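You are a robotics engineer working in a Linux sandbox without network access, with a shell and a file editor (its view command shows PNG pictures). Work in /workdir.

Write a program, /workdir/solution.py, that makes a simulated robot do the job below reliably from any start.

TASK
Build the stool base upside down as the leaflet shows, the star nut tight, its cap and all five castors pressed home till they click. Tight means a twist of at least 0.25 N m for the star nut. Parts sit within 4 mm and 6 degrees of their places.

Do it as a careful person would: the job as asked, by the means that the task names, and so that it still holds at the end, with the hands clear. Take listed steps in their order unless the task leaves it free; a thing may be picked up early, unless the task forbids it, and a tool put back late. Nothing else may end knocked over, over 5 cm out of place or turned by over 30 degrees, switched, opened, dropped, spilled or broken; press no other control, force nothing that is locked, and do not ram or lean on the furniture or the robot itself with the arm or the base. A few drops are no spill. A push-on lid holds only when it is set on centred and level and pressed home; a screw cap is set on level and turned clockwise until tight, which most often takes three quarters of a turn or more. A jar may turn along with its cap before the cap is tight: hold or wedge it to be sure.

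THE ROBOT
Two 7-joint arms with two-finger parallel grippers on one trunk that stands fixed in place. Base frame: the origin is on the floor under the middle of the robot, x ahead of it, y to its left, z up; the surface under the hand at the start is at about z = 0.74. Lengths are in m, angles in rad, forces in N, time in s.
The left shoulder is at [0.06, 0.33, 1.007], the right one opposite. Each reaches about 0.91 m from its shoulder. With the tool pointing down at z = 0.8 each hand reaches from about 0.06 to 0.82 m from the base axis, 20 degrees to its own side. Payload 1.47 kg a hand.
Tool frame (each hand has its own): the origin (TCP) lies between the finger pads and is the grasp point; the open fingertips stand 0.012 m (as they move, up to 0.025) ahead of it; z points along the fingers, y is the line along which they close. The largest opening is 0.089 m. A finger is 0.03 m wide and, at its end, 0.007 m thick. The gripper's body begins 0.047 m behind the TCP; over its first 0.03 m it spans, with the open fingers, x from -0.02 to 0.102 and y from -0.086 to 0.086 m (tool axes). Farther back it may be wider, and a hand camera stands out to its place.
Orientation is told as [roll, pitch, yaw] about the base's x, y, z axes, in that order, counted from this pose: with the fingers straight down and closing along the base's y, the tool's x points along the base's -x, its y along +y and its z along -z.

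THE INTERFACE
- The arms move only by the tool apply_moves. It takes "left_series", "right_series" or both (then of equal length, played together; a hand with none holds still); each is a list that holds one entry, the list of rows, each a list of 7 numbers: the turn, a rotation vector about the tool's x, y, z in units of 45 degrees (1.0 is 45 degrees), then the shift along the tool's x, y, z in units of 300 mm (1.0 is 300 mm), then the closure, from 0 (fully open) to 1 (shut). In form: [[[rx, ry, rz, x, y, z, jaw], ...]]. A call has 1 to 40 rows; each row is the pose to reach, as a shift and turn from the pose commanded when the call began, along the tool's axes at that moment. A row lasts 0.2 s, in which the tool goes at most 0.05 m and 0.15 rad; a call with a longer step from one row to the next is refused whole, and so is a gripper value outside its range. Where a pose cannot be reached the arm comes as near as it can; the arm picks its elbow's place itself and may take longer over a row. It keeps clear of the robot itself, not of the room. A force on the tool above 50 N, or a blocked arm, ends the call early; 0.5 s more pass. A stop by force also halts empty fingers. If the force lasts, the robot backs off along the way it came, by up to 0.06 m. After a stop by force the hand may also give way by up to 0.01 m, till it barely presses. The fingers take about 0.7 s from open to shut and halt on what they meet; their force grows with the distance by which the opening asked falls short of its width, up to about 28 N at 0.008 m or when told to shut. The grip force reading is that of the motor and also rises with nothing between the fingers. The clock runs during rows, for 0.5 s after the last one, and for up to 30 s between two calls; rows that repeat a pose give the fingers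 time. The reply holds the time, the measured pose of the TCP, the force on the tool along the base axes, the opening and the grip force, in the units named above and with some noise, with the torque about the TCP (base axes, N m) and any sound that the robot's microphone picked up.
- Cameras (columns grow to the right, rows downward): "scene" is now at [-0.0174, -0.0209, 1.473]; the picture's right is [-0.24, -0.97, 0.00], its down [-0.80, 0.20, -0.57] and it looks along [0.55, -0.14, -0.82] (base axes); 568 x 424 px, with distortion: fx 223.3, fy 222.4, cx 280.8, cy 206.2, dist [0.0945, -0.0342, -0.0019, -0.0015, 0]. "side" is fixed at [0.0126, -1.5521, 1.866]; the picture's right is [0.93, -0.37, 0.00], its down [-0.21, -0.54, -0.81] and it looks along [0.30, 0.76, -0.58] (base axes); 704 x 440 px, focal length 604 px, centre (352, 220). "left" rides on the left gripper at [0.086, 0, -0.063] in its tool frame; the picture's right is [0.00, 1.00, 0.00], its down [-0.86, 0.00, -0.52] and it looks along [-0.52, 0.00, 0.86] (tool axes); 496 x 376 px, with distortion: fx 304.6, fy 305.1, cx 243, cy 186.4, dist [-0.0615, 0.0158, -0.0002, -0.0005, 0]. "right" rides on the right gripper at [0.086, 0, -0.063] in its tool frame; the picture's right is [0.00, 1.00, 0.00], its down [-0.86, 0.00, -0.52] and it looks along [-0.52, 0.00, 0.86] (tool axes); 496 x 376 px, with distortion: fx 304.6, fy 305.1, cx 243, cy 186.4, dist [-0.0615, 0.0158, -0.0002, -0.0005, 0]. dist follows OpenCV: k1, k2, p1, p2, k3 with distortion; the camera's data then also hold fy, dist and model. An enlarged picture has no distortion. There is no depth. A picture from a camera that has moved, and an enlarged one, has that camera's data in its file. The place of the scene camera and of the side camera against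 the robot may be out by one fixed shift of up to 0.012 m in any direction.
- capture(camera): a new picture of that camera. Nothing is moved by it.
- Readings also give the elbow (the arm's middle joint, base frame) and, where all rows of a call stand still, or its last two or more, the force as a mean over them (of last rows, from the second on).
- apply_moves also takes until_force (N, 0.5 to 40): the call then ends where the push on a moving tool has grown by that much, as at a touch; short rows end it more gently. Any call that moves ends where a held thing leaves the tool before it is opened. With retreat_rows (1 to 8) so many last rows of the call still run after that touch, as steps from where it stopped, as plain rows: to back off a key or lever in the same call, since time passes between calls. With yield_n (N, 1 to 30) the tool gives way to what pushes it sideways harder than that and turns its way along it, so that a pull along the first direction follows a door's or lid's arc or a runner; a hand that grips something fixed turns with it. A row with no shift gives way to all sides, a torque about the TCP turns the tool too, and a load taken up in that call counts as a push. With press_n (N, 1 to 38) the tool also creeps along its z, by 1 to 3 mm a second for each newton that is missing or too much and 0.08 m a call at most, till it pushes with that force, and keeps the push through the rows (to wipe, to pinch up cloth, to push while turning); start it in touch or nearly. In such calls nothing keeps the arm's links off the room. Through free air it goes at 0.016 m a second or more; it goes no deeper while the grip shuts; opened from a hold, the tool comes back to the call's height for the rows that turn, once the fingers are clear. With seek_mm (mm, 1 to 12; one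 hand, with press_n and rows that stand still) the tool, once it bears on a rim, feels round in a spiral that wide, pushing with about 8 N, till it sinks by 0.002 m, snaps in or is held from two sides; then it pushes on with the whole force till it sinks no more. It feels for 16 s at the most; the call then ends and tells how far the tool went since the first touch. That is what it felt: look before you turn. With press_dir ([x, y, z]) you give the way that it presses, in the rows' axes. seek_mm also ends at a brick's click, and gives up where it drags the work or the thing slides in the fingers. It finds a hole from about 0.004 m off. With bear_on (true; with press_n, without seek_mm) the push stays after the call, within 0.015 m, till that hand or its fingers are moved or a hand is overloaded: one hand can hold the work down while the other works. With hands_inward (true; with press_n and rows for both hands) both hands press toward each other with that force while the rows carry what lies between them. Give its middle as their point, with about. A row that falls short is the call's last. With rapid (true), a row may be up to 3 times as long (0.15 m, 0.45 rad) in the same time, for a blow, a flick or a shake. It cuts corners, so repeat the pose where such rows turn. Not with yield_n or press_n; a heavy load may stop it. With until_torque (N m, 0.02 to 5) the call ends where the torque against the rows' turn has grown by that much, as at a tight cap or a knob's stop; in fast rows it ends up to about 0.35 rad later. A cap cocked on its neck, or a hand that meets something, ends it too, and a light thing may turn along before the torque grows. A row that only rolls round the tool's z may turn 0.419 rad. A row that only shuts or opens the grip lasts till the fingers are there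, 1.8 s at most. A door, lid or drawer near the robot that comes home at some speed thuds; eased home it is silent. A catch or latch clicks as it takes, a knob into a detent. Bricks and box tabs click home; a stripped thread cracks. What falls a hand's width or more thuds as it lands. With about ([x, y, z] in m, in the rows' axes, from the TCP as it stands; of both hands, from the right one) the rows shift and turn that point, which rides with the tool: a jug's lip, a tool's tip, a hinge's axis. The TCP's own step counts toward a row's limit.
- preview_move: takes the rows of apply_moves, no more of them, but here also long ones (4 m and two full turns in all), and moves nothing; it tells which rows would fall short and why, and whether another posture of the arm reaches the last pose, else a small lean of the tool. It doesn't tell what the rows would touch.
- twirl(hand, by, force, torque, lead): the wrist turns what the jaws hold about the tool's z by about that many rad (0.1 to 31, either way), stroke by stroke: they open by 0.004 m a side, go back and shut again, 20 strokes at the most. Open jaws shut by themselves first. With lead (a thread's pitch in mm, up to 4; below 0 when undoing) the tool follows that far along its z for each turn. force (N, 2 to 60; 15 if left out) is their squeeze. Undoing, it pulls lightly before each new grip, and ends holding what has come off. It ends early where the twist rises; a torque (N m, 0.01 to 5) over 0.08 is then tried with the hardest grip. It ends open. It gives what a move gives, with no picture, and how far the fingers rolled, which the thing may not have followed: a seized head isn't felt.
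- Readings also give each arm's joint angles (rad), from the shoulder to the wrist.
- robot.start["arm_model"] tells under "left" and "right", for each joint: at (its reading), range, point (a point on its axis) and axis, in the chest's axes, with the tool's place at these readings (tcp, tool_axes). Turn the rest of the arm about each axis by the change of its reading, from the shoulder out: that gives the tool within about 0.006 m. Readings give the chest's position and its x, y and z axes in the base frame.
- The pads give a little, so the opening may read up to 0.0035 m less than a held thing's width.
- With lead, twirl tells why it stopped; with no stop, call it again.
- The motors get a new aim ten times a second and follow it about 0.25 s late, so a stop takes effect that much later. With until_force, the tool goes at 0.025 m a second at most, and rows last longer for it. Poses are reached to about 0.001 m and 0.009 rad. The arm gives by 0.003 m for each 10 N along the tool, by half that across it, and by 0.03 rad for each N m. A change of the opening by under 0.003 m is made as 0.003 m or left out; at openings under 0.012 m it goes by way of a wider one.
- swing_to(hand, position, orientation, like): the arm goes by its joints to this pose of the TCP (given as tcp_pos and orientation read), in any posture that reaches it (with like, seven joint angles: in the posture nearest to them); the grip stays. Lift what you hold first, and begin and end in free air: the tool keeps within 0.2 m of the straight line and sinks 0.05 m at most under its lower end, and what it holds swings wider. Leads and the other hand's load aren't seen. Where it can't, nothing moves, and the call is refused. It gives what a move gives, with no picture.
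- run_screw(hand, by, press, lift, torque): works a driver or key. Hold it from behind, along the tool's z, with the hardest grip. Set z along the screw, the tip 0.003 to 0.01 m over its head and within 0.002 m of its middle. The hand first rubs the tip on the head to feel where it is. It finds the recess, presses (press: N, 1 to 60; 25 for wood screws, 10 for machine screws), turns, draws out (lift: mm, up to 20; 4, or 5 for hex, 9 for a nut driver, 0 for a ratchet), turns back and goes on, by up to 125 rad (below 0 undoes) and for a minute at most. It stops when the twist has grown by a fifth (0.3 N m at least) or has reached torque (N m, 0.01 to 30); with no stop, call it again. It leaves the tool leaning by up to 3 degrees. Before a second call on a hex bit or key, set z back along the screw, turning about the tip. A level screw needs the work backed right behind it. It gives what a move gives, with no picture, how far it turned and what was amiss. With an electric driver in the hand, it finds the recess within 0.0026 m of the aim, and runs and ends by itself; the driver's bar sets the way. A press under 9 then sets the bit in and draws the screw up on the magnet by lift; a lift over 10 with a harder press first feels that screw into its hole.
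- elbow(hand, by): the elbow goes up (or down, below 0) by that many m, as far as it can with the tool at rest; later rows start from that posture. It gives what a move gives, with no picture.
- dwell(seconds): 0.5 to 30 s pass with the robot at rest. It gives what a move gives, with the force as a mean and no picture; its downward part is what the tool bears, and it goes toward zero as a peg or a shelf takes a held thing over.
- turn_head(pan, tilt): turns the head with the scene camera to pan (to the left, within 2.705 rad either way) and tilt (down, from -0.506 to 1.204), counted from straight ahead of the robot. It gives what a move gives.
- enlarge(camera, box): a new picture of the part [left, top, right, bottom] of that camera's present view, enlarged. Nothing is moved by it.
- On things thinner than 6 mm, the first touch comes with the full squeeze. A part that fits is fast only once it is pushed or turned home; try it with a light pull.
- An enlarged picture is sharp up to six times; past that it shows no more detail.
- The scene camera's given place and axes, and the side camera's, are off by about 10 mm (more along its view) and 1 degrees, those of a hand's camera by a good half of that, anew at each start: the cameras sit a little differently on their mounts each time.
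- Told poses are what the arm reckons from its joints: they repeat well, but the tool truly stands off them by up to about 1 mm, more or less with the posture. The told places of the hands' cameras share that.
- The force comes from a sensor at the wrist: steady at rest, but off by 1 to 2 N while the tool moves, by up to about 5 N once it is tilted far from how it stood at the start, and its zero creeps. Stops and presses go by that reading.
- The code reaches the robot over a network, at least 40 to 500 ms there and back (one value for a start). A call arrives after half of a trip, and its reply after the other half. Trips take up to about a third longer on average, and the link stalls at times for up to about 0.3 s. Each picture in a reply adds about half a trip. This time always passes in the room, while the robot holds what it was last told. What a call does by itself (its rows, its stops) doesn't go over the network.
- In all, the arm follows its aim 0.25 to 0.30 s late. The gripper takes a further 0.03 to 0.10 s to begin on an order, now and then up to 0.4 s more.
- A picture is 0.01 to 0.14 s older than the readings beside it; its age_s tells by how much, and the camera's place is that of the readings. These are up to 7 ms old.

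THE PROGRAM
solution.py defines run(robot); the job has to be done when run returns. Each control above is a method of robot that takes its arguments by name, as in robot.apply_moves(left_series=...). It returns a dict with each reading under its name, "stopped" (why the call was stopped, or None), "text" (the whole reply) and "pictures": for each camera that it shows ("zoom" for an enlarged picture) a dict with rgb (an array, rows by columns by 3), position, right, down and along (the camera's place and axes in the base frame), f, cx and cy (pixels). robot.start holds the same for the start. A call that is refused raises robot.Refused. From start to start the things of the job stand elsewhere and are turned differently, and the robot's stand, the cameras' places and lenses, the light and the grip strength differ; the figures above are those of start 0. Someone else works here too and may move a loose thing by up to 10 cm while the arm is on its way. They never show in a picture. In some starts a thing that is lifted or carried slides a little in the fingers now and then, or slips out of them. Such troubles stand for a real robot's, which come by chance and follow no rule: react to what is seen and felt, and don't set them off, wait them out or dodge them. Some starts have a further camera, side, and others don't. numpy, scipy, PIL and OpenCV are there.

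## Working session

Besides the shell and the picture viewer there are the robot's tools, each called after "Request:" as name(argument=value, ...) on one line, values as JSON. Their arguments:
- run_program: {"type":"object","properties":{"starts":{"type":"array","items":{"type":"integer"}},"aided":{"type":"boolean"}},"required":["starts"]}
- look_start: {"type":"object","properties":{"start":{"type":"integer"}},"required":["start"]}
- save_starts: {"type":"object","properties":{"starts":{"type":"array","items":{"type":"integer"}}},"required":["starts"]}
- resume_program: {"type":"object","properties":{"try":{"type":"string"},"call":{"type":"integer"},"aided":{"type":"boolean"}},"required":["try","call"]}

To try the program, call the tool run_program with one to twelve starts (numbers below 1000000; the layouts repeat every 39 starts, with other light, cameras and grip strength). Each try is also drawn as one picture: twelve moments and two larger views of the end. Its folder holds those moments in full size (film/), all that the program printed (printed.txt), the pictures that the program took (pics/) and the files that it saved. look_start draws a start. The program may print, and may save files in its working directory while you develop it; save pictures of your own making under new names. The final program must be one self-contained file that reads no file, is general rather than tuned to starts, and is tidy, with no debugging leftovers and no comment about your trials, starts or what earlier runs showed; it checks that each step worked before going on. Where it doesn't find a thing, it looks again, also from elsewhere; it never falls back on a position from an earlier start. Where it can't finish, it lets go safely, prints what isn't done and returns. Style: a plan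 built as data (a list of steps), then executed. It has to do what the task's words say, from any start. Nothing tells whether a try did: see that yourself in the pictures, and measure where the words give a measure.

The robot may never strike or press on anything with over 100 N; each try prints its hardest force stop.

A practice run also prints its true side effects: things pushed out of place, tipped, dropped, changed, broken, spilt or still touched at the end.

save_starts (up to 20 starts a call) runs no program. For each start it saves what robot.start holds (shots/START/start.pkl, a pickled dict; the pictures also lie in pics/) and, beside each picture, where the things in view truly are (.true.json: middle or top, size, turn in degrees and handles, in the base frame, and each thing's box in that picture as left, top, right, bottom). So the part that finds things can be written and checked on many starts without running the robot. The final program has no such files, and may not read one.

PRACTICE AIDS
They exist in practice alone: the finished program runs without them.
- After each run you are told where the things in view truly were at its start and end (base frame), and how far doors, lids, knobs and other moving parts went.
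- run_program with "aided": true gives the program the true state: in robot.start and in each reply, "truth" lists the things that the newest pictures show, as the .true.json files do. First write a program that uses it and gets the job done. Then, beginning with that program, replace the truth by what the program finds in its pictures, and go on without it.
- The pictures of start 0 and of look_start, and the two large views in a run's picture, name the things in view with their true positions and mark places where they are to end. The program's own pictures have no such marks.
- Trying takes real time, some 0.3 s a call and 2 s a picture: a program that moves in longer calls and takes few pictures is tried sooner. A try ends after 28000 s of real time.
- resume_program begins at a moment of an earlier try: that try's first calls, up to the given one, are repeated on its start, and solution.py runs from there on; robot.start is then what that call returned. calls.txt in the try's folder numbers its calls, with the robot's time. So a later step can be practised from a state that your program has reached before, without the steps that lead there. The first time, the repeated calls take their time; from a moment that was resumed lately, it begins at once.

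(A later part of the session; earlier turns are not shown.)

```bash
cd /workdir; python3 -c "
import json,glob,pickle
for s in range(39):
    try:
        d=json.load(open(f'shots/{s}/pics/000_scene.true.json'))
    except Exception as e:
        print(s,e); continue
    st=pickle.load(open(f'shots/{s}/start.pkl','rb'))
    print('---',s,list(st['pictures']),st['left_tcp_pos'],st['right_tcp_pos'],st['head pan, tilt'])
    from collections import defaultdict
    g=defaultdict(list)
    for t in d['things']: g[t['name']].append(t)
    for n,l in g.items():
        print('  ',n,l[0]['size'],l[0]['foot_top_z'],[(t['centre'][0],t['centre'][1],t['yaw'],t['tilt']) for t in l])
" | head -150
```

```text
--- 0 ['scene', 'right', 'left', 'side'] [0.4516, 0.1049, 1.0236] [0.3964, -0.2386, 1.0687] [-0.243, 0.965]
   base hub [0.117, 0.119, 0.076] [0.74, 0.816] [(0.399, -0.028, -22.0, 0)]
   base leg [0.178, 0.032, 0.038] [0.74, 0.778] [(0.343, 0.181, 93.0, 0), (0.452, 0.177, 111.0, 0), (0.566, -0.012, 66.0, 0), (0.552, 0.197, 87.0, 0), (0.624, 0.193, 90.0, 0)]
   clamp plate [0.108, 0.108, 0.013] [0.74, 0.753] [(0.633, -0.46, 10.0, 0)]
   hub washer [0.03, 0.03, 0.002] [0.758, 0.76] [(0.684, 0.14, -90.0, 0)]
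   star nut [0.042, 0.04, 0.014] [0.74, 0.754] [(0.785, 0.083, 131.0, 0)]
   thread cap [0.018, 0.018, 0.012] [0.74, 0.752] [(0.739, 0.307, -112.0, 0)]
   grey castor [0.051, 0.048, 0.078] [0.74, 0.788] [(0.525, -0.205, -169.0, 90), (0.38, -0.341, -140.0, 90), (0.6, -0.332, 116.0, 90), (0.37, -0.639, 86.0, 90), (0.603, -0.619, -107.0, 90)]
   peg board [0.19, 0.056, 0.024] [0.74, 0.764] [(0.684, 0.205, -90.0, 0)]
--- 1 ['scene', 'right', 'left', 'side'] [0.4622, 0.0217, 1.0323] [0.371, -0.2765, 1.078] [-0.012, 0.984]
   base hub [0.117, 0.119, 0.076] [0.74, 0.816] [(0.456, -0.099, 88.0, 0)]
   base leg [0.178, 0.032, 0.038] [0.74, 0.778] [(0.367, 0.12, -78.0, 0), (0.285, 0.228, -79.0, 0), (0.468, 0.083, -94.0, 0), (0.617, -0.096, -59.0, 0), (0.503, 0.331, -106.0, 0)]
   clamp plate [0.108, 0.108, 0.013] [0.74, 0.753] [(0.646, -0.533, -169.0, 0)]
   hub washer [0.03, 0.03, 0.002] [0.758, 0.76] [(0.629, 0.138, -100.0, 0)]
   star nut [0.042, 0.04, 0.014] [0.74, 0.754] [(0.783, 0.27, -146.0, 0)]
   thread cap [0.018, 0.018, 0.012] [0.74, 0.752] [(0.535, 0.018, 83.0, 0)]
   grey castor [0.051, 0.048, 0.078] [0.74, 0.788] [(0.36, -0.323, -108.0, 90), (0.476, -0.28, 29.0, 90), (0.579, -0.279, 58.0, 90), (0.309, -0.1, -92.0, 90), (0.499, -0.379, -36.0, 90)]
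   peg board [0.19, 0.056, 0.024] [0.74, 0.764] [(0.641, 0.202, -100.0, 0)]
--- 2 ['scene', 'right', 'left', 'side'] [0.4396, 0.2407, 1.0226] [0.4187, -0.1968, 1.0892] [0.007, 0.915]
   base hub [0.117, 0.119, 0.076] [0.74, 0.816] [(0.6, 0.016, 113.0, 0)]
   base leg [0.178, 0.032, 0.038] [0.74, 0.778] [(0.335, 0.31, 89.0, 0), (0.416, 0.451, 107.0, 0), (0.461, 0.307, 5.0, 0), (0.476, 0.21, -158.0, 0), (0.782, 0.482, 178.0, 0)]
   clamp plate [0.108, 0.108, 0.013] [0.74, 0.753] [(0.693, -0.369, -43.0, 0)]
   hub washer [0.03, 0.03, 0.002] [0.758, 0.76] [(0.667, 0.254, -78.0, 0)]
   star nut [0.042, 0.04, 0.014] [0.733, 0.77] [(0.674, 0.406, 55.0, 25)]
   thread cap [0.018, 0.018, 0.012] [0.74, 0.752] [(0.799, 0.326, -86.0, 0)]
   grey castor [0.051, 0.048, 0.078] [0.74, 0.788] [(0.371, -0.03, -49.0, 90), (0.478, -0.537, -48.0, 90), (0.385, -0.218, 45.0, 90), (0.653, -0.196, -67.0, 90), (0.498, -0.15, 14.0, 90)]
   peg board [0.19, 0.056, 0.024] [0.74, 0.764] [(0.654, 0.318, -78.0, 0)]
--- 3 ['scene', 'right', 'left', 'side'] [0.3965, 0.2385, 1.0676] [0.4588, -0.0614, 1.0209] [-0.037, 0.916]
   base hub [0.117, 0.119, 0.076] [0.74, 0.816] [(0.527, 0.017, -76.0, 0)]
   base leg [0.178, 0.032, 0.038] [0.74, 0.778] [(0.372, 0.35, -93.0, 0), (0.448, 0.158, -176.0, 0), (0.426, 0.385, 88.0, 0), (0.849, 0.425, 84.0, 0), (0.612, 0.403, 110.0, 0)]
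   clamp plate [0.108, 0.108, 0.013] [0.74, 0.753] [(0.729, -0.33, 82.0, 0)]
   hub washer [0.03, 0.03, 0.002] [0.758, 0.76] [(0.707, 0.236, -102.0, 0)]
   star nut [0.042, 0.04, 0.014] [0.74, 0.754] [(0.626, 0.181, -103.0, 0)]
   thread cap [0.018, 0.018, 0.012] [0.74, 0.752] [(0.702, 0.479, 116.0, 0)]
   grey castor [0.051, 0.048, 0.078] [0.74, 0.788] [(0.602, -0.165, -84.0, 90), (0.43, -0.46, 30.0, 90), (0.66, 0.056, 157.0, 90), (0.418, -0.102, 91.0, 90), (0.658, -0.468, -38.0, 90)]
   castor block [0.16, 0.21, 0.028] [0.74, 0.768] [(0.496, -0.325, -90.0, 0)]
--- 4 ['scene', 'right', 'left', 'side'] [0.4173, 0.1998, 1.0669] [0.4685, -0.256, 0.9958] [-0.016, 0.942]
   base hub [0.117, 0.119, 0.076] [0.74, 0.816] [(0.649, -0.004, 42.0, 0)]
   base leg [0.178, 0.032, 0.038] [0.74, 0.778] [(0.387, 0.389, -100.0, 0), (0.446, 0.095, 7.0, 0), (0.484, 0.368, -82.0, 0), (0.559, 0.264, 89.0, 0), (0.615, 0.336, -88.0, 0)]
   clamp plate [0.108, 0.108, 0.013] [0.74, 0.753] [(0.673, -0.459, 145.0, 0)]
   hub washer [0.03, 0.03, 0.002] [0.758, 0.76] [(0.694, 0.255, -89.0, 0)]
   star nut [0.042, 0.04, 0.014] [0.74, 0.754] [(0.799, 0.321, -65.0, 0)]
   thread cap [0.018, 0.018, 0.012] [0.74, 0.752] [(0.685, 0.172, -98.0, 0)]
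   grey castor [0.051, 0.048, 0.078] [0.74, 0.788] [(0.44, -0.077, 54.0, 90), (0.519, -0.524, 121.0, 90), (0.483, -0.244, -84.0, 90), (0.361, -0.171, -75.0, 90), (0.575, -0.215, -15.0, 90)]
   castor block [0.16, 0.21, 0.028] [0.74, 0.768] [(0.446, -0.375, -90.0, 0)]
--- 5 ['scene', 'right', 'left', 'side'] [0.4165, 0.2013, 1.0502] [0.4356, -0.1557, 1.0416] [0.017, 0.909]
   base hub [0.117, 0.119, 0.076] [0.74, 0.816] [(0.604, 0.048, -166.0, 0)]
   base leg [0.178, 0.032, 0.038] [0.74, 0.778] [(0.371, 0.406, 87.0, 0), (0.441, 0.38, -86.0, 0), (0.598, 0.162, -4.0, 0), (0.516, 0.401, 99.0, 0), (0.604, 0.304, 77.0, 0)]
   clamp plate [0.108, 0.108, 0.013] [0.74, 0.753] [(0.618, -0.373, 176.0, 0)]
   hub washer [0.03, 0.03, 0.002] [0.758, 0.76] [(0.684, 0.29, -90.0, 0)]
   star nut [0.042, 0.04, 0.014] [0.74, 0.754] [(0.793, 0.44, 29.0, 0)]
   thread cap [0.018, 0.018, 0.012] [0.74, 0.752] [(0.68, 0.48, -137.0, 180)]
   grey castor [0.051, 0.048, 0.078] [0.74, 0.788] [(0.595, -0.094, -28.0, 90), (0.483, -0.49, 172.0, 90), (0.431, -0.036, -114.0, 90), (0.544, -0.202, 5.0, 90), (0.346, -0.387, 15.0, 27)]
   castor block [0.16, 0.21, 0.028] [0.74, 0.768] [(0.438, -0.329, -90.0, 0)]
--- 6 ['scene', 'right', 'left', 'side'] [0.3911, 0.2474, 1.0994] [0.4263, -0.18, 1.0759] [-0.052, 0.935]
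   base hub [0.117, 0.119, 0.076] [0.74, 0.816] [(0.484, 0.031, -90.0, 0)]
   base leg [0.178, 0.032, 0.038] [0.74, 0.778] [(0.71, 0.176, 4.0, 0), (0.391, 0.275, 83.0, 0), (0.54, 0.203, 59.0, 0), (0.876, 0.291, 97.0, 0), (0.569, 0.394, 103.0, 0)]
   clamp plate [0.108, 0.108, 0.013] [0.74, 0.753] [(0.647, -0.059, -52.0, 0)]
   hub washer [0.03, 0.03, 0.002] [0.758, 0.76] [(0.759, 0.322, -89.0, 0)]
   star nut [0.042, 0.04, 0.014] [0.74, 0.754] [(0.443, 0.421, -82.0, 0)]
   thread cap [0.018, 0.018, 0.012] [0.74, 0.752] [(0.651, 0.368, -93.0, 0)]
   grey castor [0.051, 0.048, 0.078] [0.74, 0.788] [(0.425, -0.467, -78.0, 90), (0.501, -0.475, 123.0, 90), (0.646, -0.283, 179.0, 90), (0.708, -0.447, 179.0, 90), (0.551, -0.248, -91.0, 0)]
   castor block [0.16, 0.21, 0.028] [0.74, 0.768] [(0.496, -0.325, -90.0, 0)]
--- 7 ['scene', 'right', 'left', 'side'] [0.4439, 0.1298, 1.0267] [0.4051, -0.2233, 1.0689] [0.134, 0.967]
   base hub [0.117, 0.119, 0.076] [0.74, 0.816] [(0.542, -0.097, 4.0, 0)]
   base leg [0.178, 0.032, 0.038] [0.74, 0.778] [(0.35, 0.325, 87.0, 0), (0.45, 0.235, 89.0, 0), (0.549, 0.335, 122.0, 0), (0.48, 0.094, -9.0, 0), (0.432, 0.019, -177.0, 0)]
   clamp plate [0.108, 0.108, 0.013] [0.74, 0.753] [(0.828, -0.391, 24.0, 0)]
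   hub washer [0.03, 0.03, 0.002] [0.758, 0.76] [(0.672, 0.136, -98.0, 0)]
   star nut [0.042, 0.04, 0.014] [0.74, 0.754] [(0.684, 0.027, -158.0, 0)]
   thread cap [0.018, 0.018, 0.012] [0.74, 0.752] [(0.57, 0.162, -18.0, 0)]
   grey castor [0.051, 0.048, 0.078] [0.74, 0.788] [(0.563, -0.234, -146.0, 90), (0.416, -0.224, -11.0, 90), (0.397, -0.092, -61.0, 90), (0.638, -0.452, 28.0, 90), (0.662, -0.301, 6.0, 90)]
   peg board [0.19, 0.056, 0.024] [0.74, 0.764] [(0.681, 0.2, -98.0, 0)]
--- 8 ['scene', 'right', 'left', 'side'] [0.4237, 0.1858, 1.0774] [0.4277, -0.1771, 1.012] [-0.014, 0.918]
   base hub [0.117, 0.119, 0.076] [0.74, 0.816] [(0.559, 0.015, -113.0, 0)]
   base leg [0.178, 0.032, 0.038] [0.74, 0.778] [(0.391, 0.383, 93.0, 0), (0.471, 0.421, 81.0, 0), (0.586, 0.477, 94.0, 0), (0.687, 0.169, -99.0, 0), (0.51, 0.162, 0.0, 0)]
   clamp plate [0.108, 0.108, 0.013] [0.74, 0.753] [(0.684, -0.413, -173.0, 0)]
   hub washer [0.03, 0.03, 0.002] [0.758, 0.76] [(0.754, 0.371, -85.0, 0)]
   star nut [0.042, 0.04, 0.014] [0.74, 0.754] [(0.665, 0.333, 176.0, 0)]
   thread cap [0.018, 0.018, 0.012] [0.74, 0.752] [(0.758, 0.131, -139.0, 0)]
   grey castor [0.051, 0.048, 0.078] [0.74, 0.788] [(0.488, -0.448, -155.0, 90), (0.688, -0.132, 65.0, 90), (0.405, -0.097, 89.0, 90), (0.731, 0.004, 78.0, 90), (0.759, -0.124, -175.0, 90)]
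   castor block [0.16, 0.21, 0.028] [0.74, 0.768] [(0.496, -0.275, -90.0, 0)]
--- 9 ['scene', 'right', 'left', 'side'] [0.4102, 0.2148, 1.0473] [0.3782, -0.1002, 1.0684] [-0.059, 0.962]
   base hub [0.117, 0.119, 0.076] [0.74, 0.816] [(0.406, -0.061, -179.0, 0)]
   base leg [0.178, 0.032, 0.038] [0.74, 0.778] [(0.342, 0.336, 86.0, 0), (0.474, 0.451, -128.0, 0), (0.608, 0.412, 87.0, 0), (0.795, 0.294, 95.0, 0), (0.573, 0.091, -179.0, 0)]
   clamp plate [0.108, 0.108, 0.013] [0.74, 0.753] [(0.6, -0.051, 61.0, 0)]
   hub washer [0.03, 0.03, 0.002] [0.758, 0.76] [(0.677, 0.3, -96.0, 0)]
   star nut [0.042, 0.04, 0.014] [0.74, 0.754] [(0.626, 0.194, -164.0, 0)]
   thread cap [0.018, 0.018, 0.012] [0.74, 0.752] [(0.486, 0.187, -110.0, 0)]
   grey castor [0.051, 0.048, 0.078] [0.74, 0.788] [(0.377, -0.477, -18.0, 90), (0.698, -0.349, 20.0, 90), (0.447, -0.179, 68.0, 90), (0.506, -0.493, -19.0, 90), (0.596, -0.28, -39.0, 90)]
   castor block [0.16, 0.21, 0.028] [0.74, 0.768] [(0.446, -0.325, -90.0, 0)]
--- 10 ['scene', 'right', 'left', 'side'] [0.4462, 0.1227, 1.0365] [0.4216, -0.1913, 1.0679] [-0.155, 0.963]
   base hub [0.117, 0.119, 0.076] [0.74, 0.816] [(0.603, -0.058, 65.0, 0)]
   base leg [0.178, 0.032, 0.038] [0.74, 0.778] [(0.366, 0.338, 122.0, 0), (0.419, 0.151, 165.0, 0), (0.386, -0.029, 4.0, 0), (0.48, 0.321, 87.0, 0), (0.547, 0.231, 86.0, 0)]
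   clamp plate [0.108, 0.108, 0.013] [0.74, 0.753] [(0.703, -0.35, 116.0, 0)]
   hub washer [0.03, 0.03, 0.002] [0.758, 0.76] [(0.643, 0.277, -107.0, 0)]
   star nut [0.042, 0.04, 0.014] [0.74, 0.754] [(0.56, 0.077, -64.0, 0)]
   thread cap [0.018, 0.018, 0.012] [0.739, 0.761] [(0.64, 0.39, -31.0, 37)]
   grey castor [0.051, 0.048, 0.078] [0.74, 0.788] [(0.599, -0.196, 94.0, 90), (0.564, -0.415, 27.0, 90), (0.492, -0.202, 68.0, 90), (0.281, -0.525, 60.0, 90), (0.321, -0.174, -133.0, 90)]
   castor block [0.16, 0.21, 0.028] [0.74, 0.768] [(0.396, -0.375, -90.0, 0)]
--- 11 ['scene', 'right', 'left', 'side'] [0.4142, 0.2065, 1.0448] [0.4193, -0.1951, 1.0586] [0.038, 0.906]
   base hub [0.117, 0.119, 0.076] [0.74, 0.816] [(0.498, -0.02, -78.0, 0)]
   base leg [0.178, 0.032, 0.038] [0.74, 0.778] [(0.339, 0.343, -100.0, 0), (0.421, 0.161, 167.0, 0), (0.448, 0.386, 112.0, 0), (0.581, 0.409, 76.0, 0), (0.63, 0.173, -35.0, 0)]
   clamp plate [0.108, 0.108, 0.013] [0.74, 0.753] [(0.701, -0.298, 73.0, 0)]
   hub washer [0.03, 0.03, 0.002] [0.758, 0.76] [(0.684, 0.29, -90.0, 0)]
   star nut [0.042, 0.04, 0.014] [0.74, 0.754] [(0.783, 0.307, -76.0, 0)]
   thread cap [0.018, 0.018, 0.012] [0.74, 0.752] [(0.844, 0.292, 82.0, 0)]
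   grey castor [0.051, 0.048, 0.078] [0.74, 0.788] [(0.364, -0.067, 6.0, 90), (0.514, -0.42, 83.0, 9), (0.371, -0.185, -6.0, 90), (0.661, -0.438, -46.0, 90), (0.632, -0.086, -116.0, 90)]
   castor block [0.16, 0.21, 0.028] [0.74, 0.768] [(0.432, -0.345, -92.0, 0)]
--- 12 ['scene', 'right', 'left', 'side'] [0.4066, 0.2213, 1.0655] [0.4445, -0.1292, 1.0366] [0.105, 0.967]
   base hub [0.117, 0.119, 0.076] [0.74, 0.816] [(0.488, 0.065, -18.0, 0)]
   base leg [0.178, 0.032, 0.038] [0.74, 0.778] [(0.516, 0.253, -7.0, 0), (0.43, 0.415, 85.0, 0), (0.542, 0.445, 91.0, 0), (0.491, 0.443, 89.0, 0), (0.32, 0.421, 94.0, 0)]
   clamp plate [0.108, 0.108, 0.013] [0.74, 0.753] [(0.662, -0.262, 119.0, 0)]
   hub washer [0.03, 0.03, 0.002] [0.758, 0.76] [(0.621, 0.379, -92.0, 0)]
   star nut [0.042, 0.04, 0.014] [0.74, 0.754] [(0.724, 0.4, 109.0, 0)]
   thread cap [0.018, 0.018, 0.012] [0.74, 0.752] [(0.66, 0.311, -122.0, 0)]
   grey castor [0.051, 0.048, 0.078] [0.74, 0.788] [(0.455, -0.161, 92.0, 90), (0.409, -0.407, -105.0, 90), (0.629, -0.001, 72.0, 90), (0.487, -0.062, -94.0, 90), (0.332, 0.041, 20.0, 90)]
   castor block [0.16, 0.21, 0.028] [0.74, 0.768] [(0.396, -0.275, -90.0, 0)]
--- 13 ['scene', 'right', 'left', 'side'] [0.389, 0.2494, 1.0849] [0.4349, -0.1588, 1.0306] [-0.049, 0.935]
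   base hub [0.117, 0.119, 0.076] [0.74, 0.816] [(0.451, 0.041, 154.0, 0)]
   base leg [0.178, 0.032, 0.038] [0.74, 0.778] [(0.35, 0.227, 95.0, 0), (0.42, 0.383, 89.0, 0), (0.489, 0.375, 91.0, 0), (0.58, 0.321, 103.0, 0), (0.604, 0.052, -120.0, 0)]
   clamp plate [0.108, 0.108, 0.013] [0.74, 0.753] [(0.621, -0.127, -123.0, 0)]
   hub washer [0.03, 0.03, 0.002] [0.758, 0.76] [(0.71, 0.236, -89.0, 0)]
   star nut [0.042, 0.04, 0.014] [0.74, 0.754] [(0.737, 0.471, -61.0, 0)]
   thread cap [0.018, 0.018, 0.012] [0.74, 0.752] [(0.783, 0.345, 17.0, 0)]
   grey castor [0.051, 0.048, 0.078] [0.74, 0.788] [(0.374, -0.446, -135.0, 90), (0.484, -0.177, 119.0, 90), (0.633, -0.431, -123.0, 90), (0.367, -0.161, -92.0, 90), (0.651, -0.324, 158.0, 90)]
   castor block [0.16, 0.21, 0.028] [0.74, 0.768] [(0.446, -0.325, -90.0, 0)]
--- 14 ['scene', 'right', 'left', 'side'] [0.4583, 0.0627, 1.0044] [0.4676, -0.3291, 1.0559] [-0.016, 0.885]
   base hub [0.117, 0.119, 0.076] [0.74, 0.816] [(0.518, -0.244, 0.0, 0)]
   base leg [0.178, 0.032, 0.038] [0.74, 0.778] [(0.466, 0.324, 87.0, 0), (0.548, 0.145, 95.0, 0), (0.665, -0.136, -174.0, 0), (0.646, 0.225, 63.0, 0), (0.713, 0.015, 148.0, 0)]
   clamp plate [0.108, 0.108, 0.013] [0.74, 0.753] [(0.767, -0.275, -85.0, 0)]
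   hub washer [0.03, 0.03, 0.002] [0.758, 0.76] [(0.777, 0.13, -83.0, 0)]
   star nut [0.042, 0.04, 0.014] [0.74, 0.754] [(0.752, 0.407, 70.0, 0)]
   thread cap [0.018, 0.018, 0.012] [0.74, 0.752] [(0.756, 0.341, 165.0, 0)]
   grey castor [0.051, 0.048, 0.078] [0.74, 0.788] [(0.646, -0.261, 145.0, 90), (0.635, -0.373, -137.0, 90), (0.746, -0.431, -110.0, 90), (0.756, -0.533, -88.0, 90), (0.738, -0.631, 64.0, 90)]
   castor block [0.16, 0.21, 0.028] [0.74, 0.768] [(0.546, -0.475, -90.0, 0)]
--- 15 ['scene', 'right', 'left', 'side'] [0.4424, 0.1357, 1.0498] [0.4104, -0.2141, 1.0785] [0.084, 0.904]
   base hub [0.117, 0.119, 0.076] [0.74, 0.816] [(0.543, 0.074, 38.0, 0)]
   base leg [0.178, 0.032, 0.038] [0.74, 0.778] [(0.388, 0.43, 92.0, 0), (0.499, 0.454, -66.0, 0), (0.471, 0.237, -14.0, 0), (0.596, 0.399, 94.0, 0), (0.66, 0.423, 94.0, 0)]
   clamp plate [0.108, 0.108, 0.013] [0.74, 0.753] [(0.685, -0.307, -92.0, 0)]
   hub washer [0.03, 0.03, 0.002] [0.758, 0.76] [(0.751, 0.371, -92.0, 0)]
   star nut [0.042, 0.04, 0.014] [0.74, 0.754] [(0.749, 0.085, 81.0, 0)]
   thread cap [0.018, 0.018, 0.012] [0.74, 0.752] [(0.71, 0.235, 156.0, 0)]
   grey castor [0.051, 0.048, 0.078] [0.74, 0.788] [(0.701, -0.118, -67.0, 90), (0.509, -0.116, -140.0, 90), (0.525, -0.414, 56.0, 90), (0.699, -0.022, -59.0, 90), (0.813, -0.233, -123.0, 90)]
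   castor block [0.16, 0.21, 0.028] [0.74, 0.768] [(0.489, -0.282, -81.0, 0)]
--- 16 ['scene', 'right', 'left', 'side'] [0.373, 0.1197, 1.0754] [0.395, -0.2416, 1.0435] [-0.201, 0.922]
   base hub [0.117, 0.119, 0.076] [0.74, 0.816] [(0.558, -0.065, -135.0, 0)]
   base leg [0.178, 0.032, 0.038] [0.74, 0.778] [(0.521, 0.09, 9.0, 0), (0.477, 0.225, -122.0, 0), (0.585, 0.255, 95.0, 0), (0.694, 0.225, -69.0, 0), (0.811, 0.384, -1.0, 0)]
   clamp plate [0.108, 0.108, 0.013] [0.74, 0.753] [(0.683, -0.236, -159.0, 0)]
   hub washer [0.03, 0.03, 0.002] [0.758, 0.76] [(0.829, 0.172, -83.0, 0)]
   star nut [0.042, 0.04, 0.014] [0.74, 0.754] [(0.696, -0.043, 112.0, 0)]Traceback (most recent call last):
  File "<string>", line 14, in <module>
    print('  ',n,l[0]['size'],l[0]['foot_top_z'],[(t['centre'][0],t['centre'][1],t['yaw'],t['tilt']) for t in l])
    ~~~~~^^^^^^^^^^^^^^^^^^^^^^^^^^^^^^^^^^^^^^^^^^^^^^^^^^^^^^^^^^^^^^^^^^^^^^^^^^^^^^^^^^^^^^^^^^^^^^^^^^^^^^^^
BrokenPipeError: [Errno 32] Broken pipe
```

```bash
cd /workdir; mkdir -p dev; cat > dev/truth.py <<'E'
import json,glob,pickle
import numpy as np
def things(s):
    out=[]
    for f in glob.glob(f'/workdir/shots/{s}/pics/*.true.json'):
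        for t in json.load(open(f))['things']:
            if not any(o['name']==t['name'] and o['centre']==t['centre'] for o in out): out.append(t)
    return out
E
cd dev; python3 -c "
from truth import *
from collections import defaultdict
g=defaultdict(list)
for s in range(39):
    T=things(s)
    st=pickle.load(open(f'../shots/{s}/start.pkl','rb'))
    odd=[(t['name'],t['tilt'],t['foot_top_z']) for t in T if t['tilt']!=(90 if 'grey' in t['name'] else 0) or (abs(t['foot_top_z'][0]-0.74)>0.0015 and 'washer' not in t['name'])]
    if odd or len(T) not in (16,17): print(s,len(T),odd)
    for t in T: g[t['name']].append(t['centre']+t['size'])
for n,l in g.items():
    l=np.array(l); print(n,len(l),l.min(0),l.max(0))
"
python3 -c "
import cv2,numpy as np
ims=[cv2.imread(f'/workdir/shots/{s}/pics/000_scene.png')[40:330,60:520] for s in range(2,14)]
cv2.imwrite('/workdir/dev/m.png',np.vstack([np.hstack(ims[i*3:i*3+3]) for i in range(4)]))
"; pip list 2>/dev/null; python3 -c "import cv2,scipy,numpy;print(cv2.__version__,scipy.__version__,numpy.__version__)"; which gcc g++ cc
```

```text
2 16 [('star nut', 25, [0.733, 0.77])]
5 16 [('thread cap', 180, [0.74, 0.752]), ('grey castor', 27, [0.734, 0.827])]
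6 16 [('grey castor', 0, [0.74, 0.818])]
10 16 [('thread cap', 37, [0.739, 0.761])]
11 16 [('grey castor', 9, [0.736, 0.821])]
18 16 [('thread cap', 0, [0.748, 0.76])]
19 16 [('grey castor', 4, [0.737, 0.82])]
24 15 [('thread cap', 180, [0.74, 0.752]), ('grey castor', 9, [0.736, 0.821])]
25 16 [('star nut', 0, [0.748, 0.762])]
29 16 [('star nut', 24, [0.735, 0.768])]
31 16 [('thread cap', 0, [0.748, 0.76])]
35 16 [('star nut', 27, [0.733, 0.771])]
36 16 [('grey castor', 9, [0.736, 0.821])]
base hub 39 [ 0.322 -0.244  0.778  0.117  0.119  0.076] [0.719 0.151 0.778 0.117 0.119 0.076]
base leg 195 [ 0.245 -0.136  0.759  0.178  0.032  0.038] [0.876 0.507 0.759 0.178 0.032 0.038]
clamp plate 39 [ 0.381 -0.533  0.747  0.108  0.108  0.013] [ 0.849 -0.051  0.747  0.108  0.108  0.013]
hub washer 39 [0.59  0.11  0.759 0.03  0.03  0.002] [0.829 0.379 0.759 0.03  0.03  0.002]
star nut 39 [ 0.384 -0.043  0.747  0.042  0.04   0.014] [0.799 0.479 0.755 0.042 0.04  0.014]
thread cap 39 [0.388 0.018 0.746 0.018 0.018 0.012] [0.844 0.542 0.754 0.018 0.018 0.012]
grey castor 195 [ 0.279 -0.639  0.764  0.051  0.048  0.078] [0.875 0.074 0.78  0.051 0.048 0.078]
peg board 4 [0.641 0.2   0.752 0.19  0.056 0.024] [0.684 0.318 0.752 0.19  0.056 0.024]
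castor block 34 [ 0.346 -0.475  0.754  0.16   0.21   0.028] [ 0.546 -0.275  0.754  0.16   0.21   0.028]
4.12.0 1.16.1 2.3.5which: no gcc in (/usr/local/sbin:/usr/local/bin:/usr/sbin:/usr/bin:/sbin:/bin)
which: no g++ in (/usr/local/sbin:/usr/local/bin:/usr/sbin:/usr/bin:/sbin:/bin)
which: no cc in (/usr/local/sbin:/usr/local/bin:/usr/sbin:/usr/bin:/sbin:/bin)
```

View /workdir/dev/m.png

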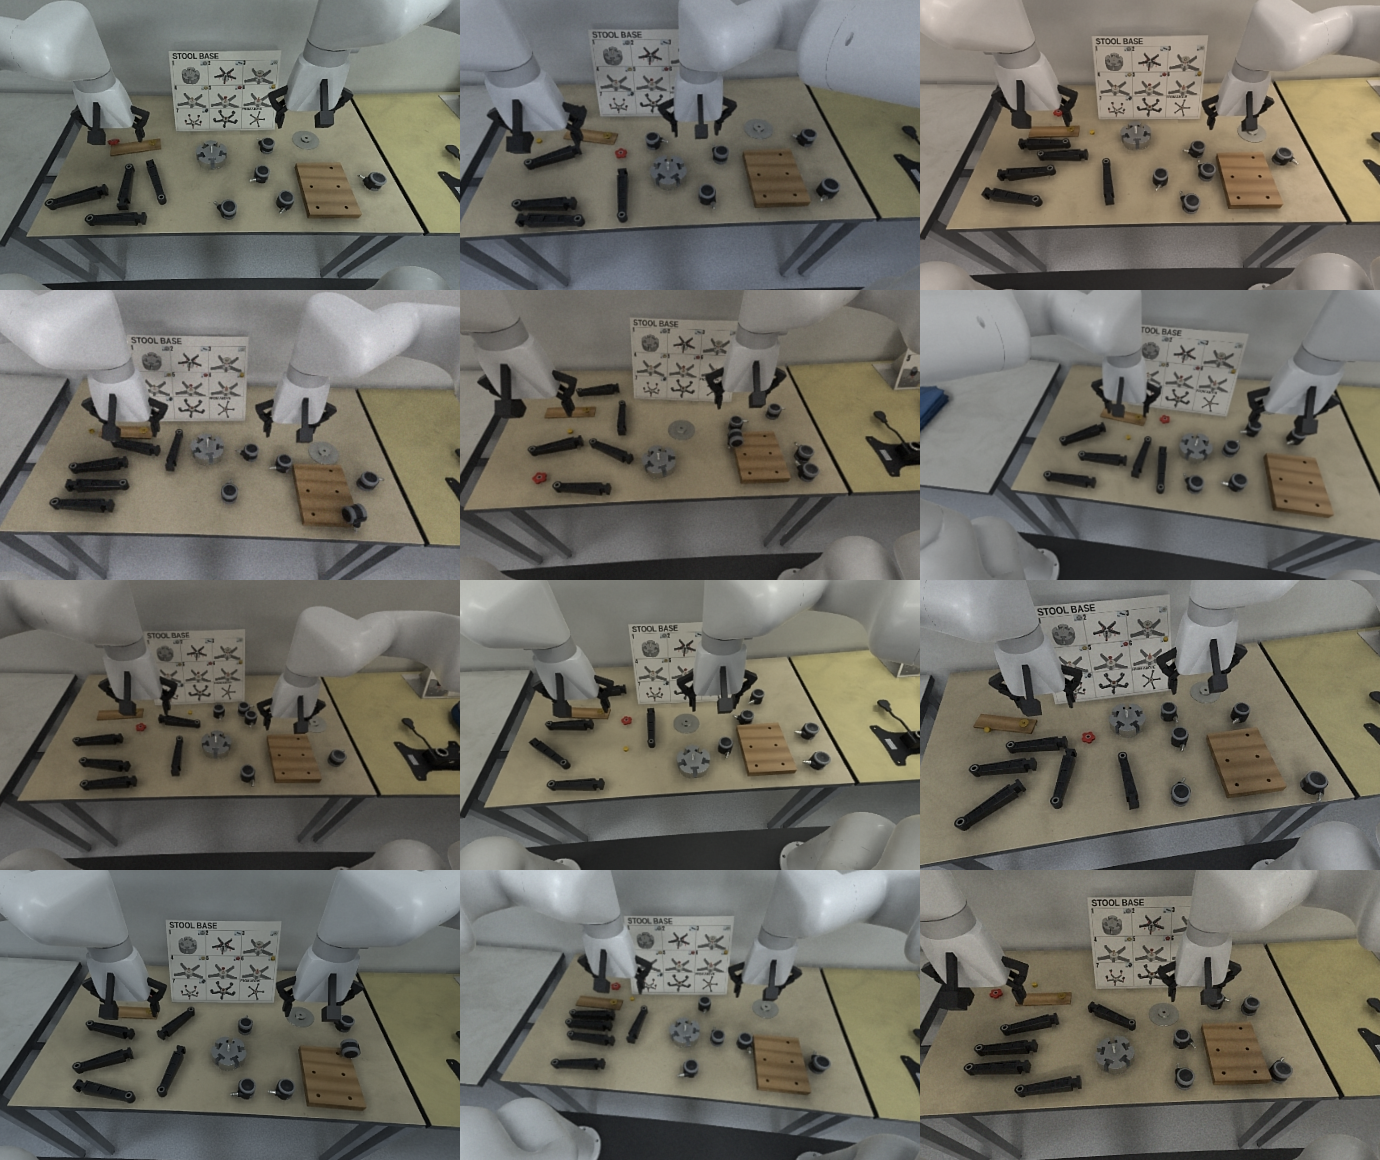

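```bash
cd /workdir; cat > dev/base0.py <<'E'
import numpy as np, cv2, pickle
from scipy.spatial.transform import Rotation as Rot
R0=np.diag([-1.,1,-1])
def ori2R(o): return Rot.from_euler('xyz',o).as_matrix()@R0
def R2ori(R): return Rot.from_matrix(R@R0).as_euler('xyz')
class B:
    def __init__(s,robot):
        s.r=robot; s.last=robot.start; s.jaw={'left':0,'right':0}; s.n=0
    def pose(s,h): return np.array(s.last[h+'_tcp_pos']),ori2R(s.last[h+'_orientation'])
    def go(s,h,p,R,jaw=None,step=0.045,**kw):
        if jaw is not None: s.jaw[h]=jaw
        p0,Ra=s.pose(h); d=Ra.T@(np.array(p)-p0); rv=Rot.from_matrix(Ra.T@R).as_rotvec()
        n=int(max(1,np.ceil(np.linalg.norm(d)/step),np.ceil(np.linalg.norm(rv)/0.14)))
        rows=[list(rv*k/n/(np.pi/4))+list(d*k/n/0.3)+[s.jaw[h]] for k in range(1,n+1)]
        rows=[[float(x) for x in r] for r in rows]
        s.last=s.r.apply_moves(**{h+'_series':[rows]},**kw)
        return s.last
    def save(s,name,rep):
        for c,p in rep['pictures'].items():
            cv2.imwrite(f'{name}_{c}.png',p['rgb'][:,:,::-1])
        pickle.dump(rep,open(name+'.pkl','wb'))
E
cat dev/base0.py > solution.py; cat >> solution.py <<'E'
def run(robot):
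    b=B(robot)
    r=robot.enlarge(camera='scene',box=[222,85,348,178]); b.save('leaf',r); print(r['text']); print(r.keys()); print({k:v for k,v in r['pictures']['zoom'].items() if k!='rgb'},r['pictures']['zoom']['rgb'].shape)
    r=b.go('right',[0.45,-0.3,1.07],ori2R([0,0,0])); print(r['text']); print(list(r['pictures']))
    r=b.go('left',[0.62,0.0,0.98],ori2R([0,-0.45,0])); print(r['text'])
    r=robot.capture(camera='left'); b.save('l1',r); print(r['text'])
    r=robot.enlarge(camera='left',box=[124,94,372,282]); b.save('l2',r);print({k:v for k,v in r['pictures']['zoom'].items() if k!='rgb'},r['pictures']['zoom']['rgb'].shape)
E
```

```text
(no output)
```

Request:
run_program(starts=[2], aided=true)

```text
start 2: the program ran to its end; ended at 5 s after 5 calls; force stops 0; side effects: none; picture: runs/004_start2/film.png
truly, at the start (base frame, m): base hub middle [0.6, 0.016, 0.778], turned 113.0 degrees; base leg middle [0.335, 0.31, 0.759], turned 89.0 degrees; base leg middle [0.416, 0.451, 0.759], turned 107.0 degrees; base leg middle [0.461, 0.307, 0.759], turned 5.0 degrees; base leg middle [0.476, 0.21, 0.759], turned -158.0 degrees; base leg middle [0.782, 0.482, 0.759], turned 178.0 degrees; clamp plate middle [0.693, -0.369, 0.747], turned -43.0 degrees; hub washer middle [0.667, 0.254, 0.759], turned -78.0 degrees; star nut middle [0.674, 0.406, 0.752], turned 55.0 degrees; thread cap middle [0.799, 0.326, 0.746], turned -86.0 degrees; grey castor middle [0.371, -0.03, 0.764], turned -49.0 degrees; grey castor middle [0.478, -0.537, 0.764], turned -48.0 degrees; grey castor middle [0.385, -0.218, 0.764], turned 45.0 degrees; grey castor middle [0.653, -0.196, 0.764], turned -67.0 degrees; grey castor middle [0.498, -0.15, 0.764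], turned 14.0 degrees; peg board middle [0.654, 0.318, 0.752], turned -78.0 degrees
truly, at the end (base frame, m): base hub middle [0.6, 0.016, 0.778], turned 113.0 degrees; base leg middle [0.335, 0.31, 0.759], turned 89.0 degrees; base leg middle [0.416, 0.451, 0.759], turned 107.0 degrees; base leg middle [0.461, 0.307, 0.759], turned 5.0 degrees; base leg middle [0.476, 0.21, 0.759], turned -158.0 degrees; base leg middle [0.782, 0.482, 0.759], turned 178.0 degrees; clamp plate middle [0.693, -0.369, 0.747], turned -43.0 degrees; hub washer middle [0.667, 0.254, 0.759], turned -78.0 degrees; star nut middle [0.674, 0.406, 0.752], turned 55.0 degrees; thread cap middle [0.799, 0.326, 0.746], turned -86.0 degrees; grey castor middle [0.371, -0.03, 0.764], turned -49.0 degrees; grey castor middle [0.478, -0.537, 0.764], turned -48.0 degrees; grey castor middle [0.385, -0.218, 0.764], turned 45.0 degrees; grey castor middle [0.653, -0.196, 0.764], turned -67.0 degrees; grey castor middle [0.498, -0.15, 0.764], turned 14.0 degrees; leaflet middle [0.845, -0.037, 0.873], turned -89.0 degrees
4.54 times; it has an f, cx and cy of its own
dict_keys(['stopped', 'text', '4.54 times; it has an f, cx and cy of its own', 'truth', 'pictures'])
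{'position': array([-1.0700e-02,  7.0000e-04,  1.4776e+00]), 'right': array([ 0.0074, -1.    ,  0.    ]), 'down': array([-0.7919, -0.0059, -0.6107]), 'along': array([ 0.6106,  0.0045, -0.7919]), 'f': 1101.8, 'cx': 264.8, 'cy': 544.2, 'age_s': 0.03} (421, 568, 3)
t: 1.6
left_tcp_pos: [0.4396, 0.2406, 1.0226]
left_orientation: [0.0, 0.0, 0.0]
left_wrist_force: [0.0, 0.1, 0.0]
left_wrist_torque: [-0.01, 0.0, -0.01]
left_finger_gap: 0.0888
left_grip_force: 0.0
left_joint angles: [0.579, -0.314, -0.305, 2.185, -0.098, 1.258, -2.824]
left_elbow: [0.0331, 0.367, 1.3008]
right_tcp_pos: [0.4497, -0.3004, 1.0697]
right_orientation: [0.002, 0.002, 0.0]
right_wrist_force: [0.0, 0.2, 0.4]
right_wrist_torque: [-0.03, -0.01, -0.01]
right_finger_gap: 0.0888
right_grip_force: 0.1
right_joint angles: [1.246, -0.559, -0.894, 2.03, -0.424, 1.494, -2.672]
right_elbow: [0.058, -0.4641, 1.273]
right joints allow a turn about the tool's z of: [6.109, -1.047]
chest position: [-0.0001, -0.0001, 1.0069]
chest axes: [[1.0, 0.0, 0.0], [0.0, 1.0, 0.0], [0.0, 0.0, 1.0]]
head pan, tilt: [0.007, 0.915]
[]
t: 4.6
left_tcp_pos: [0.6196, 0.001, 0.9796]
left_orientation: [-0.002, -0.452, 0.002]
left_wrist_force: [0.4, -0.2, -1.6]
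left_wrist_torque: [0.03, -0.05, 0.02]
left_finger_gap: 0.0888
left_grip_force: 0.0
left_joint angles: [0.721, 0.346, -0.147, 1.702, -0.293, 0.735, -2.367]
left_elbow: [0.176, 0.238, 1.2651]
right_tcp_pos: [0.4498, -0.2999, 1.07]
right_orientation: [0.0, 0.0, 0.0]
right_wrist_force: [-0.2, 0.2, 0.0]
right_wrist_torque: [-0.03, -0.03, 0.0]
right_finger_gap: 0.0888
right_grip_force: 0.0
right_joint angles: [1.246, -0.557, -0.892, 2.03, -0.426, 1.492, -2.67]
right_elbow: [0.0579, -0.463, 1.2731]
left joints allow a turn about the tool's z of: [0.698, -6.109]
chest position: [-0.0001, -0.0001, 1.0069]
chest axes: [[1.0, 0.0, 0.0], [0.0, 1.0, 0.0], [0.0, 0.0, 1.0]]
head pan, tilt: [0.007, 0.915]
taken
{'position': array([0.5152, 0.0011, 0.9988]), 'right': array([ 4.0e-04,  1.0e+00, -1.6e-03]), 'down': array([0.5441, 0.0011, 0.839 ]), 'along': array([ 0.839 , -0.0012, -0.5441]), 'f': 598.8, 'cx': 237.5, 'cy': 184.2, 'age_s': 0.03} (375, 496, 3)
```

```bash
cd /workdir; ls -R runs/004_start2 | head -50; cat runs/004_start2/calls.txt
```

```text
runs/004_start2:
calls.txt
film
film.png
l1.pkl
l1_left.png
l2.pkl
l2_zoom.png
leaf.pkl
leaf_zoom.png
pics
printed.txt
solution.py

runs/004_start2/film:
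00_0s.png
01_0s.png
02_0s.png
03_5s.png
04_5s.png
05_5s.png
06_5s.png
07_5s.png
08_5s.png
09_5s.png
10_5s.png
11_5s.png

runs/004_start2/pics:
000_left.json
000_left.png
000_right.json
000_right.png
000_scene.json
000_scene.png
000_side.json
000_side.png
001_zoom.json
001_zoom.png
004_left.json
004_left.png
005_zoom.json
005_zoom.png
1 0.1 s enlarge
2 1.6 s apply_moves
3 4.6 s apply_moves
4 4.8 s capture
5 5.1 s enlarge
```

View /workdir/runs/004_start2/leaf_zoom.png

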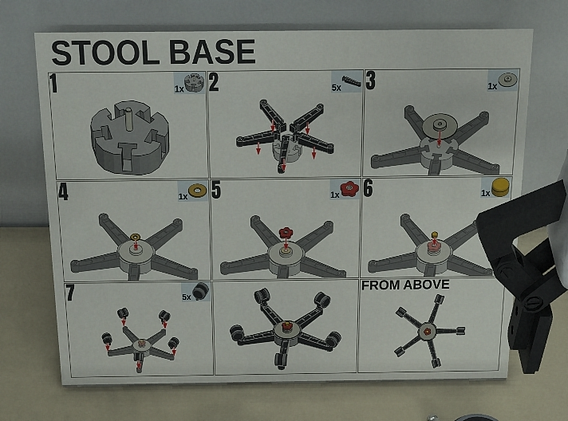

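View /workdir/runs/004_start2/l1_left.png

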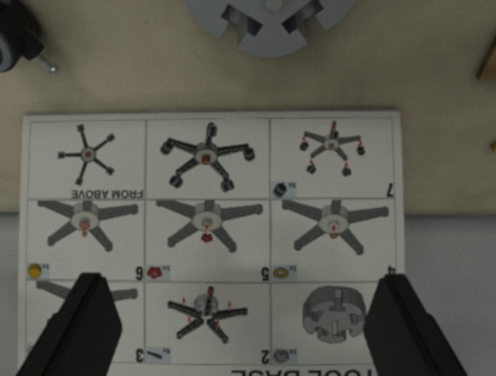

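View /workdir/runs/004_start2/film.png

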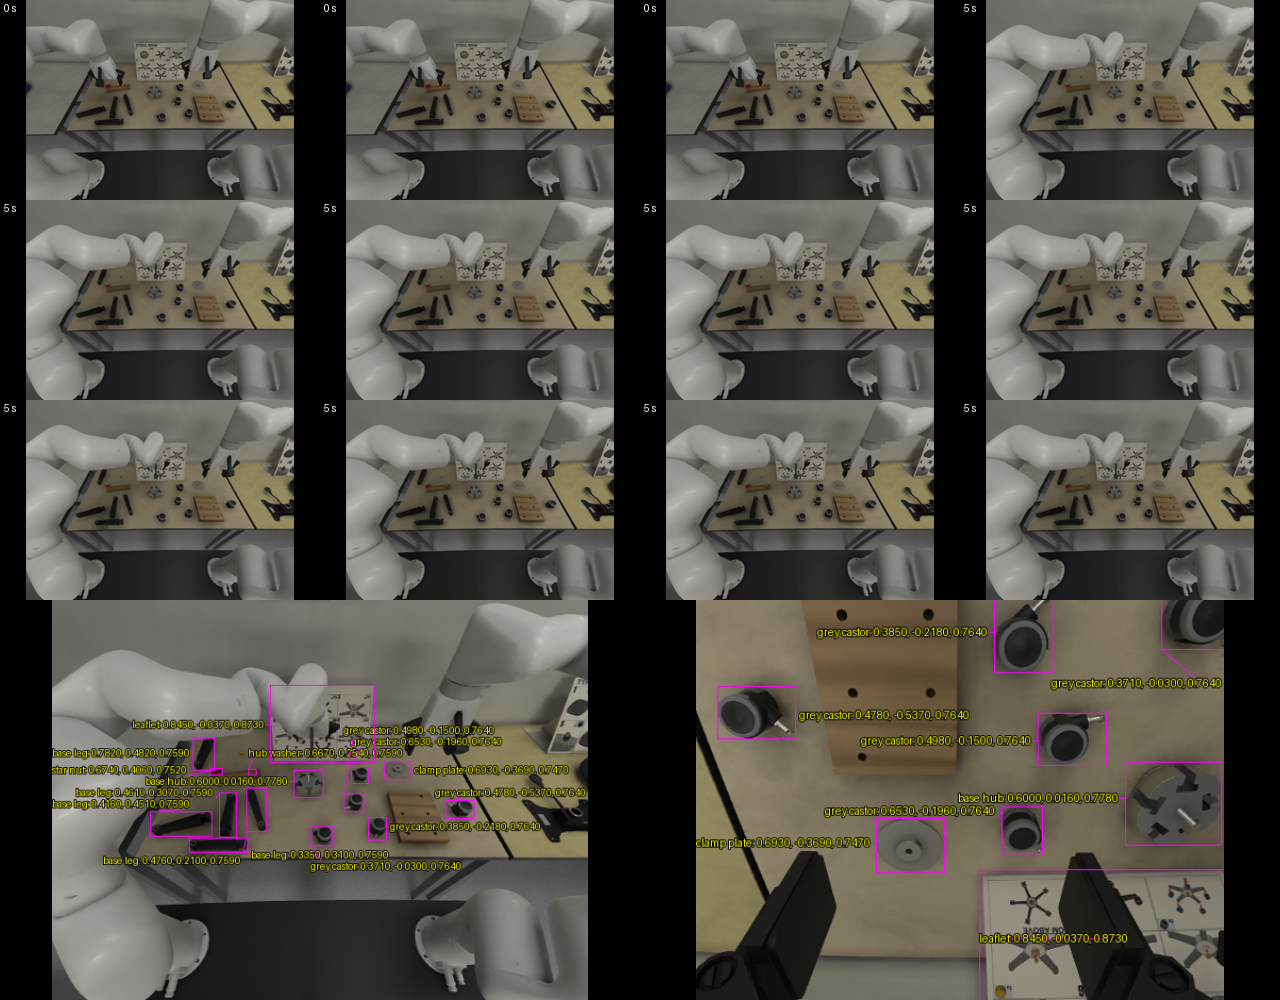

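```bash
cd /workdir; cat >> dev/base0.py <<'E'
CAMP=np.array([0.086,0,-0.063]); _a=np.arctan2(0.5168,0.8561)
CAMR=np.array([[0,1,0],[-np.cos(_a),0,-np.sin(_a)],[-np.sin(_a),0,np.cos(_a)]]).T
def campose(target,dist,yaw,tilt):
    """tool pose for the camera looking at target; tilt from straight down, toward yaw"""
    R=ori2R([0,_a-tilt,yaw]); along=R@CAMR[:,2]
    return np.array(target)-dist*along-R@CAMP,R
E
cat dev/base0.py > solution.py; cat >> solution.py <<'E'
import time
def run(robot):
    b=B(robot)
    def shots(h,name,tg,views,half):
        for i,(d,yaw,tilt) in enumerate(views):
            p,R=campose(tg,d,np.radians(yaw),np.radians(tilt))
            p0,Ra=b.pose(h)
            if i==0:
                b.go(h,[p0[0],p0[1],0.95],Ra); b.go(h,[p[0],p[1],0.95],R)
            r=b.go(h,p,R)
            print(name,i,np.round(np.array(r[h+'_tcp_pos'])-p,4),r['stopped'],r[h+'_joint angles'],r['t'],time.time()%1000)
            k=min(180,304*half/d)
            z=robot.enlarge(camera=h,box=[243-k*1.32,187-k,243+k*1.32,187+k]); z['pose']=r; b.save(f'{name}{i}',z)
    V=[(0.2,0,0),(0.2,-60,30),(0.2,-120,30),(0.2,20,30),(0.2,0,60)]
    shots('left','hub',[0.6,0.016,0.78],V,0.07)
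    shots('left','leg',[0.335,0.31,0.76],[(0.22,0,0),(0.22,-90,35),(0.22,90,35),(0.22,0,60)],0.08)
    shots('left','legT',[0.335,0.24,0.76],[(0.19,0,0),(0.19,90,45),(0.19,30,45),(0.22,0,65)],0.035)
    shots('left','legS',[0.335,0.38,0.76],[(0.19,0,0),(0.19,-90,45),(0.22,0,65)],0.035)
    shots('left','wash',[0.667,0.254,0.76],[(0.19,0,10),(0.2,0,60),(0.2,70,55)],0.035)
    shots('left','nut',[0.674,0.406,0.755],[(0.19,0,10),(0.2,0,60),(0.2,70,55)],0.035)
    shots('left','cap',[0.799,0.326,0.746],[(0.19,0,25),(0.2,0,60)],0.025)
    b.go('left',[0.45,0.3,1.05],ori2R([0,0,0]))
    shots('right','cas',[0.498,-0.15,0.764],[(0.2,0,0),(0.2,0,55),(0.2,90,55),(0.2,-60,55),(0.2,150,45)],0.05)
    shots('right','plate',[0.693,-0.369,0.747],[(0.2,0,10),(0.2,0,62)],0.055)
    shots('right','leaf',[0.845,-0.037,0.873],[(0.3,0,50)],0.14)
E
```

```text
(no output)
```

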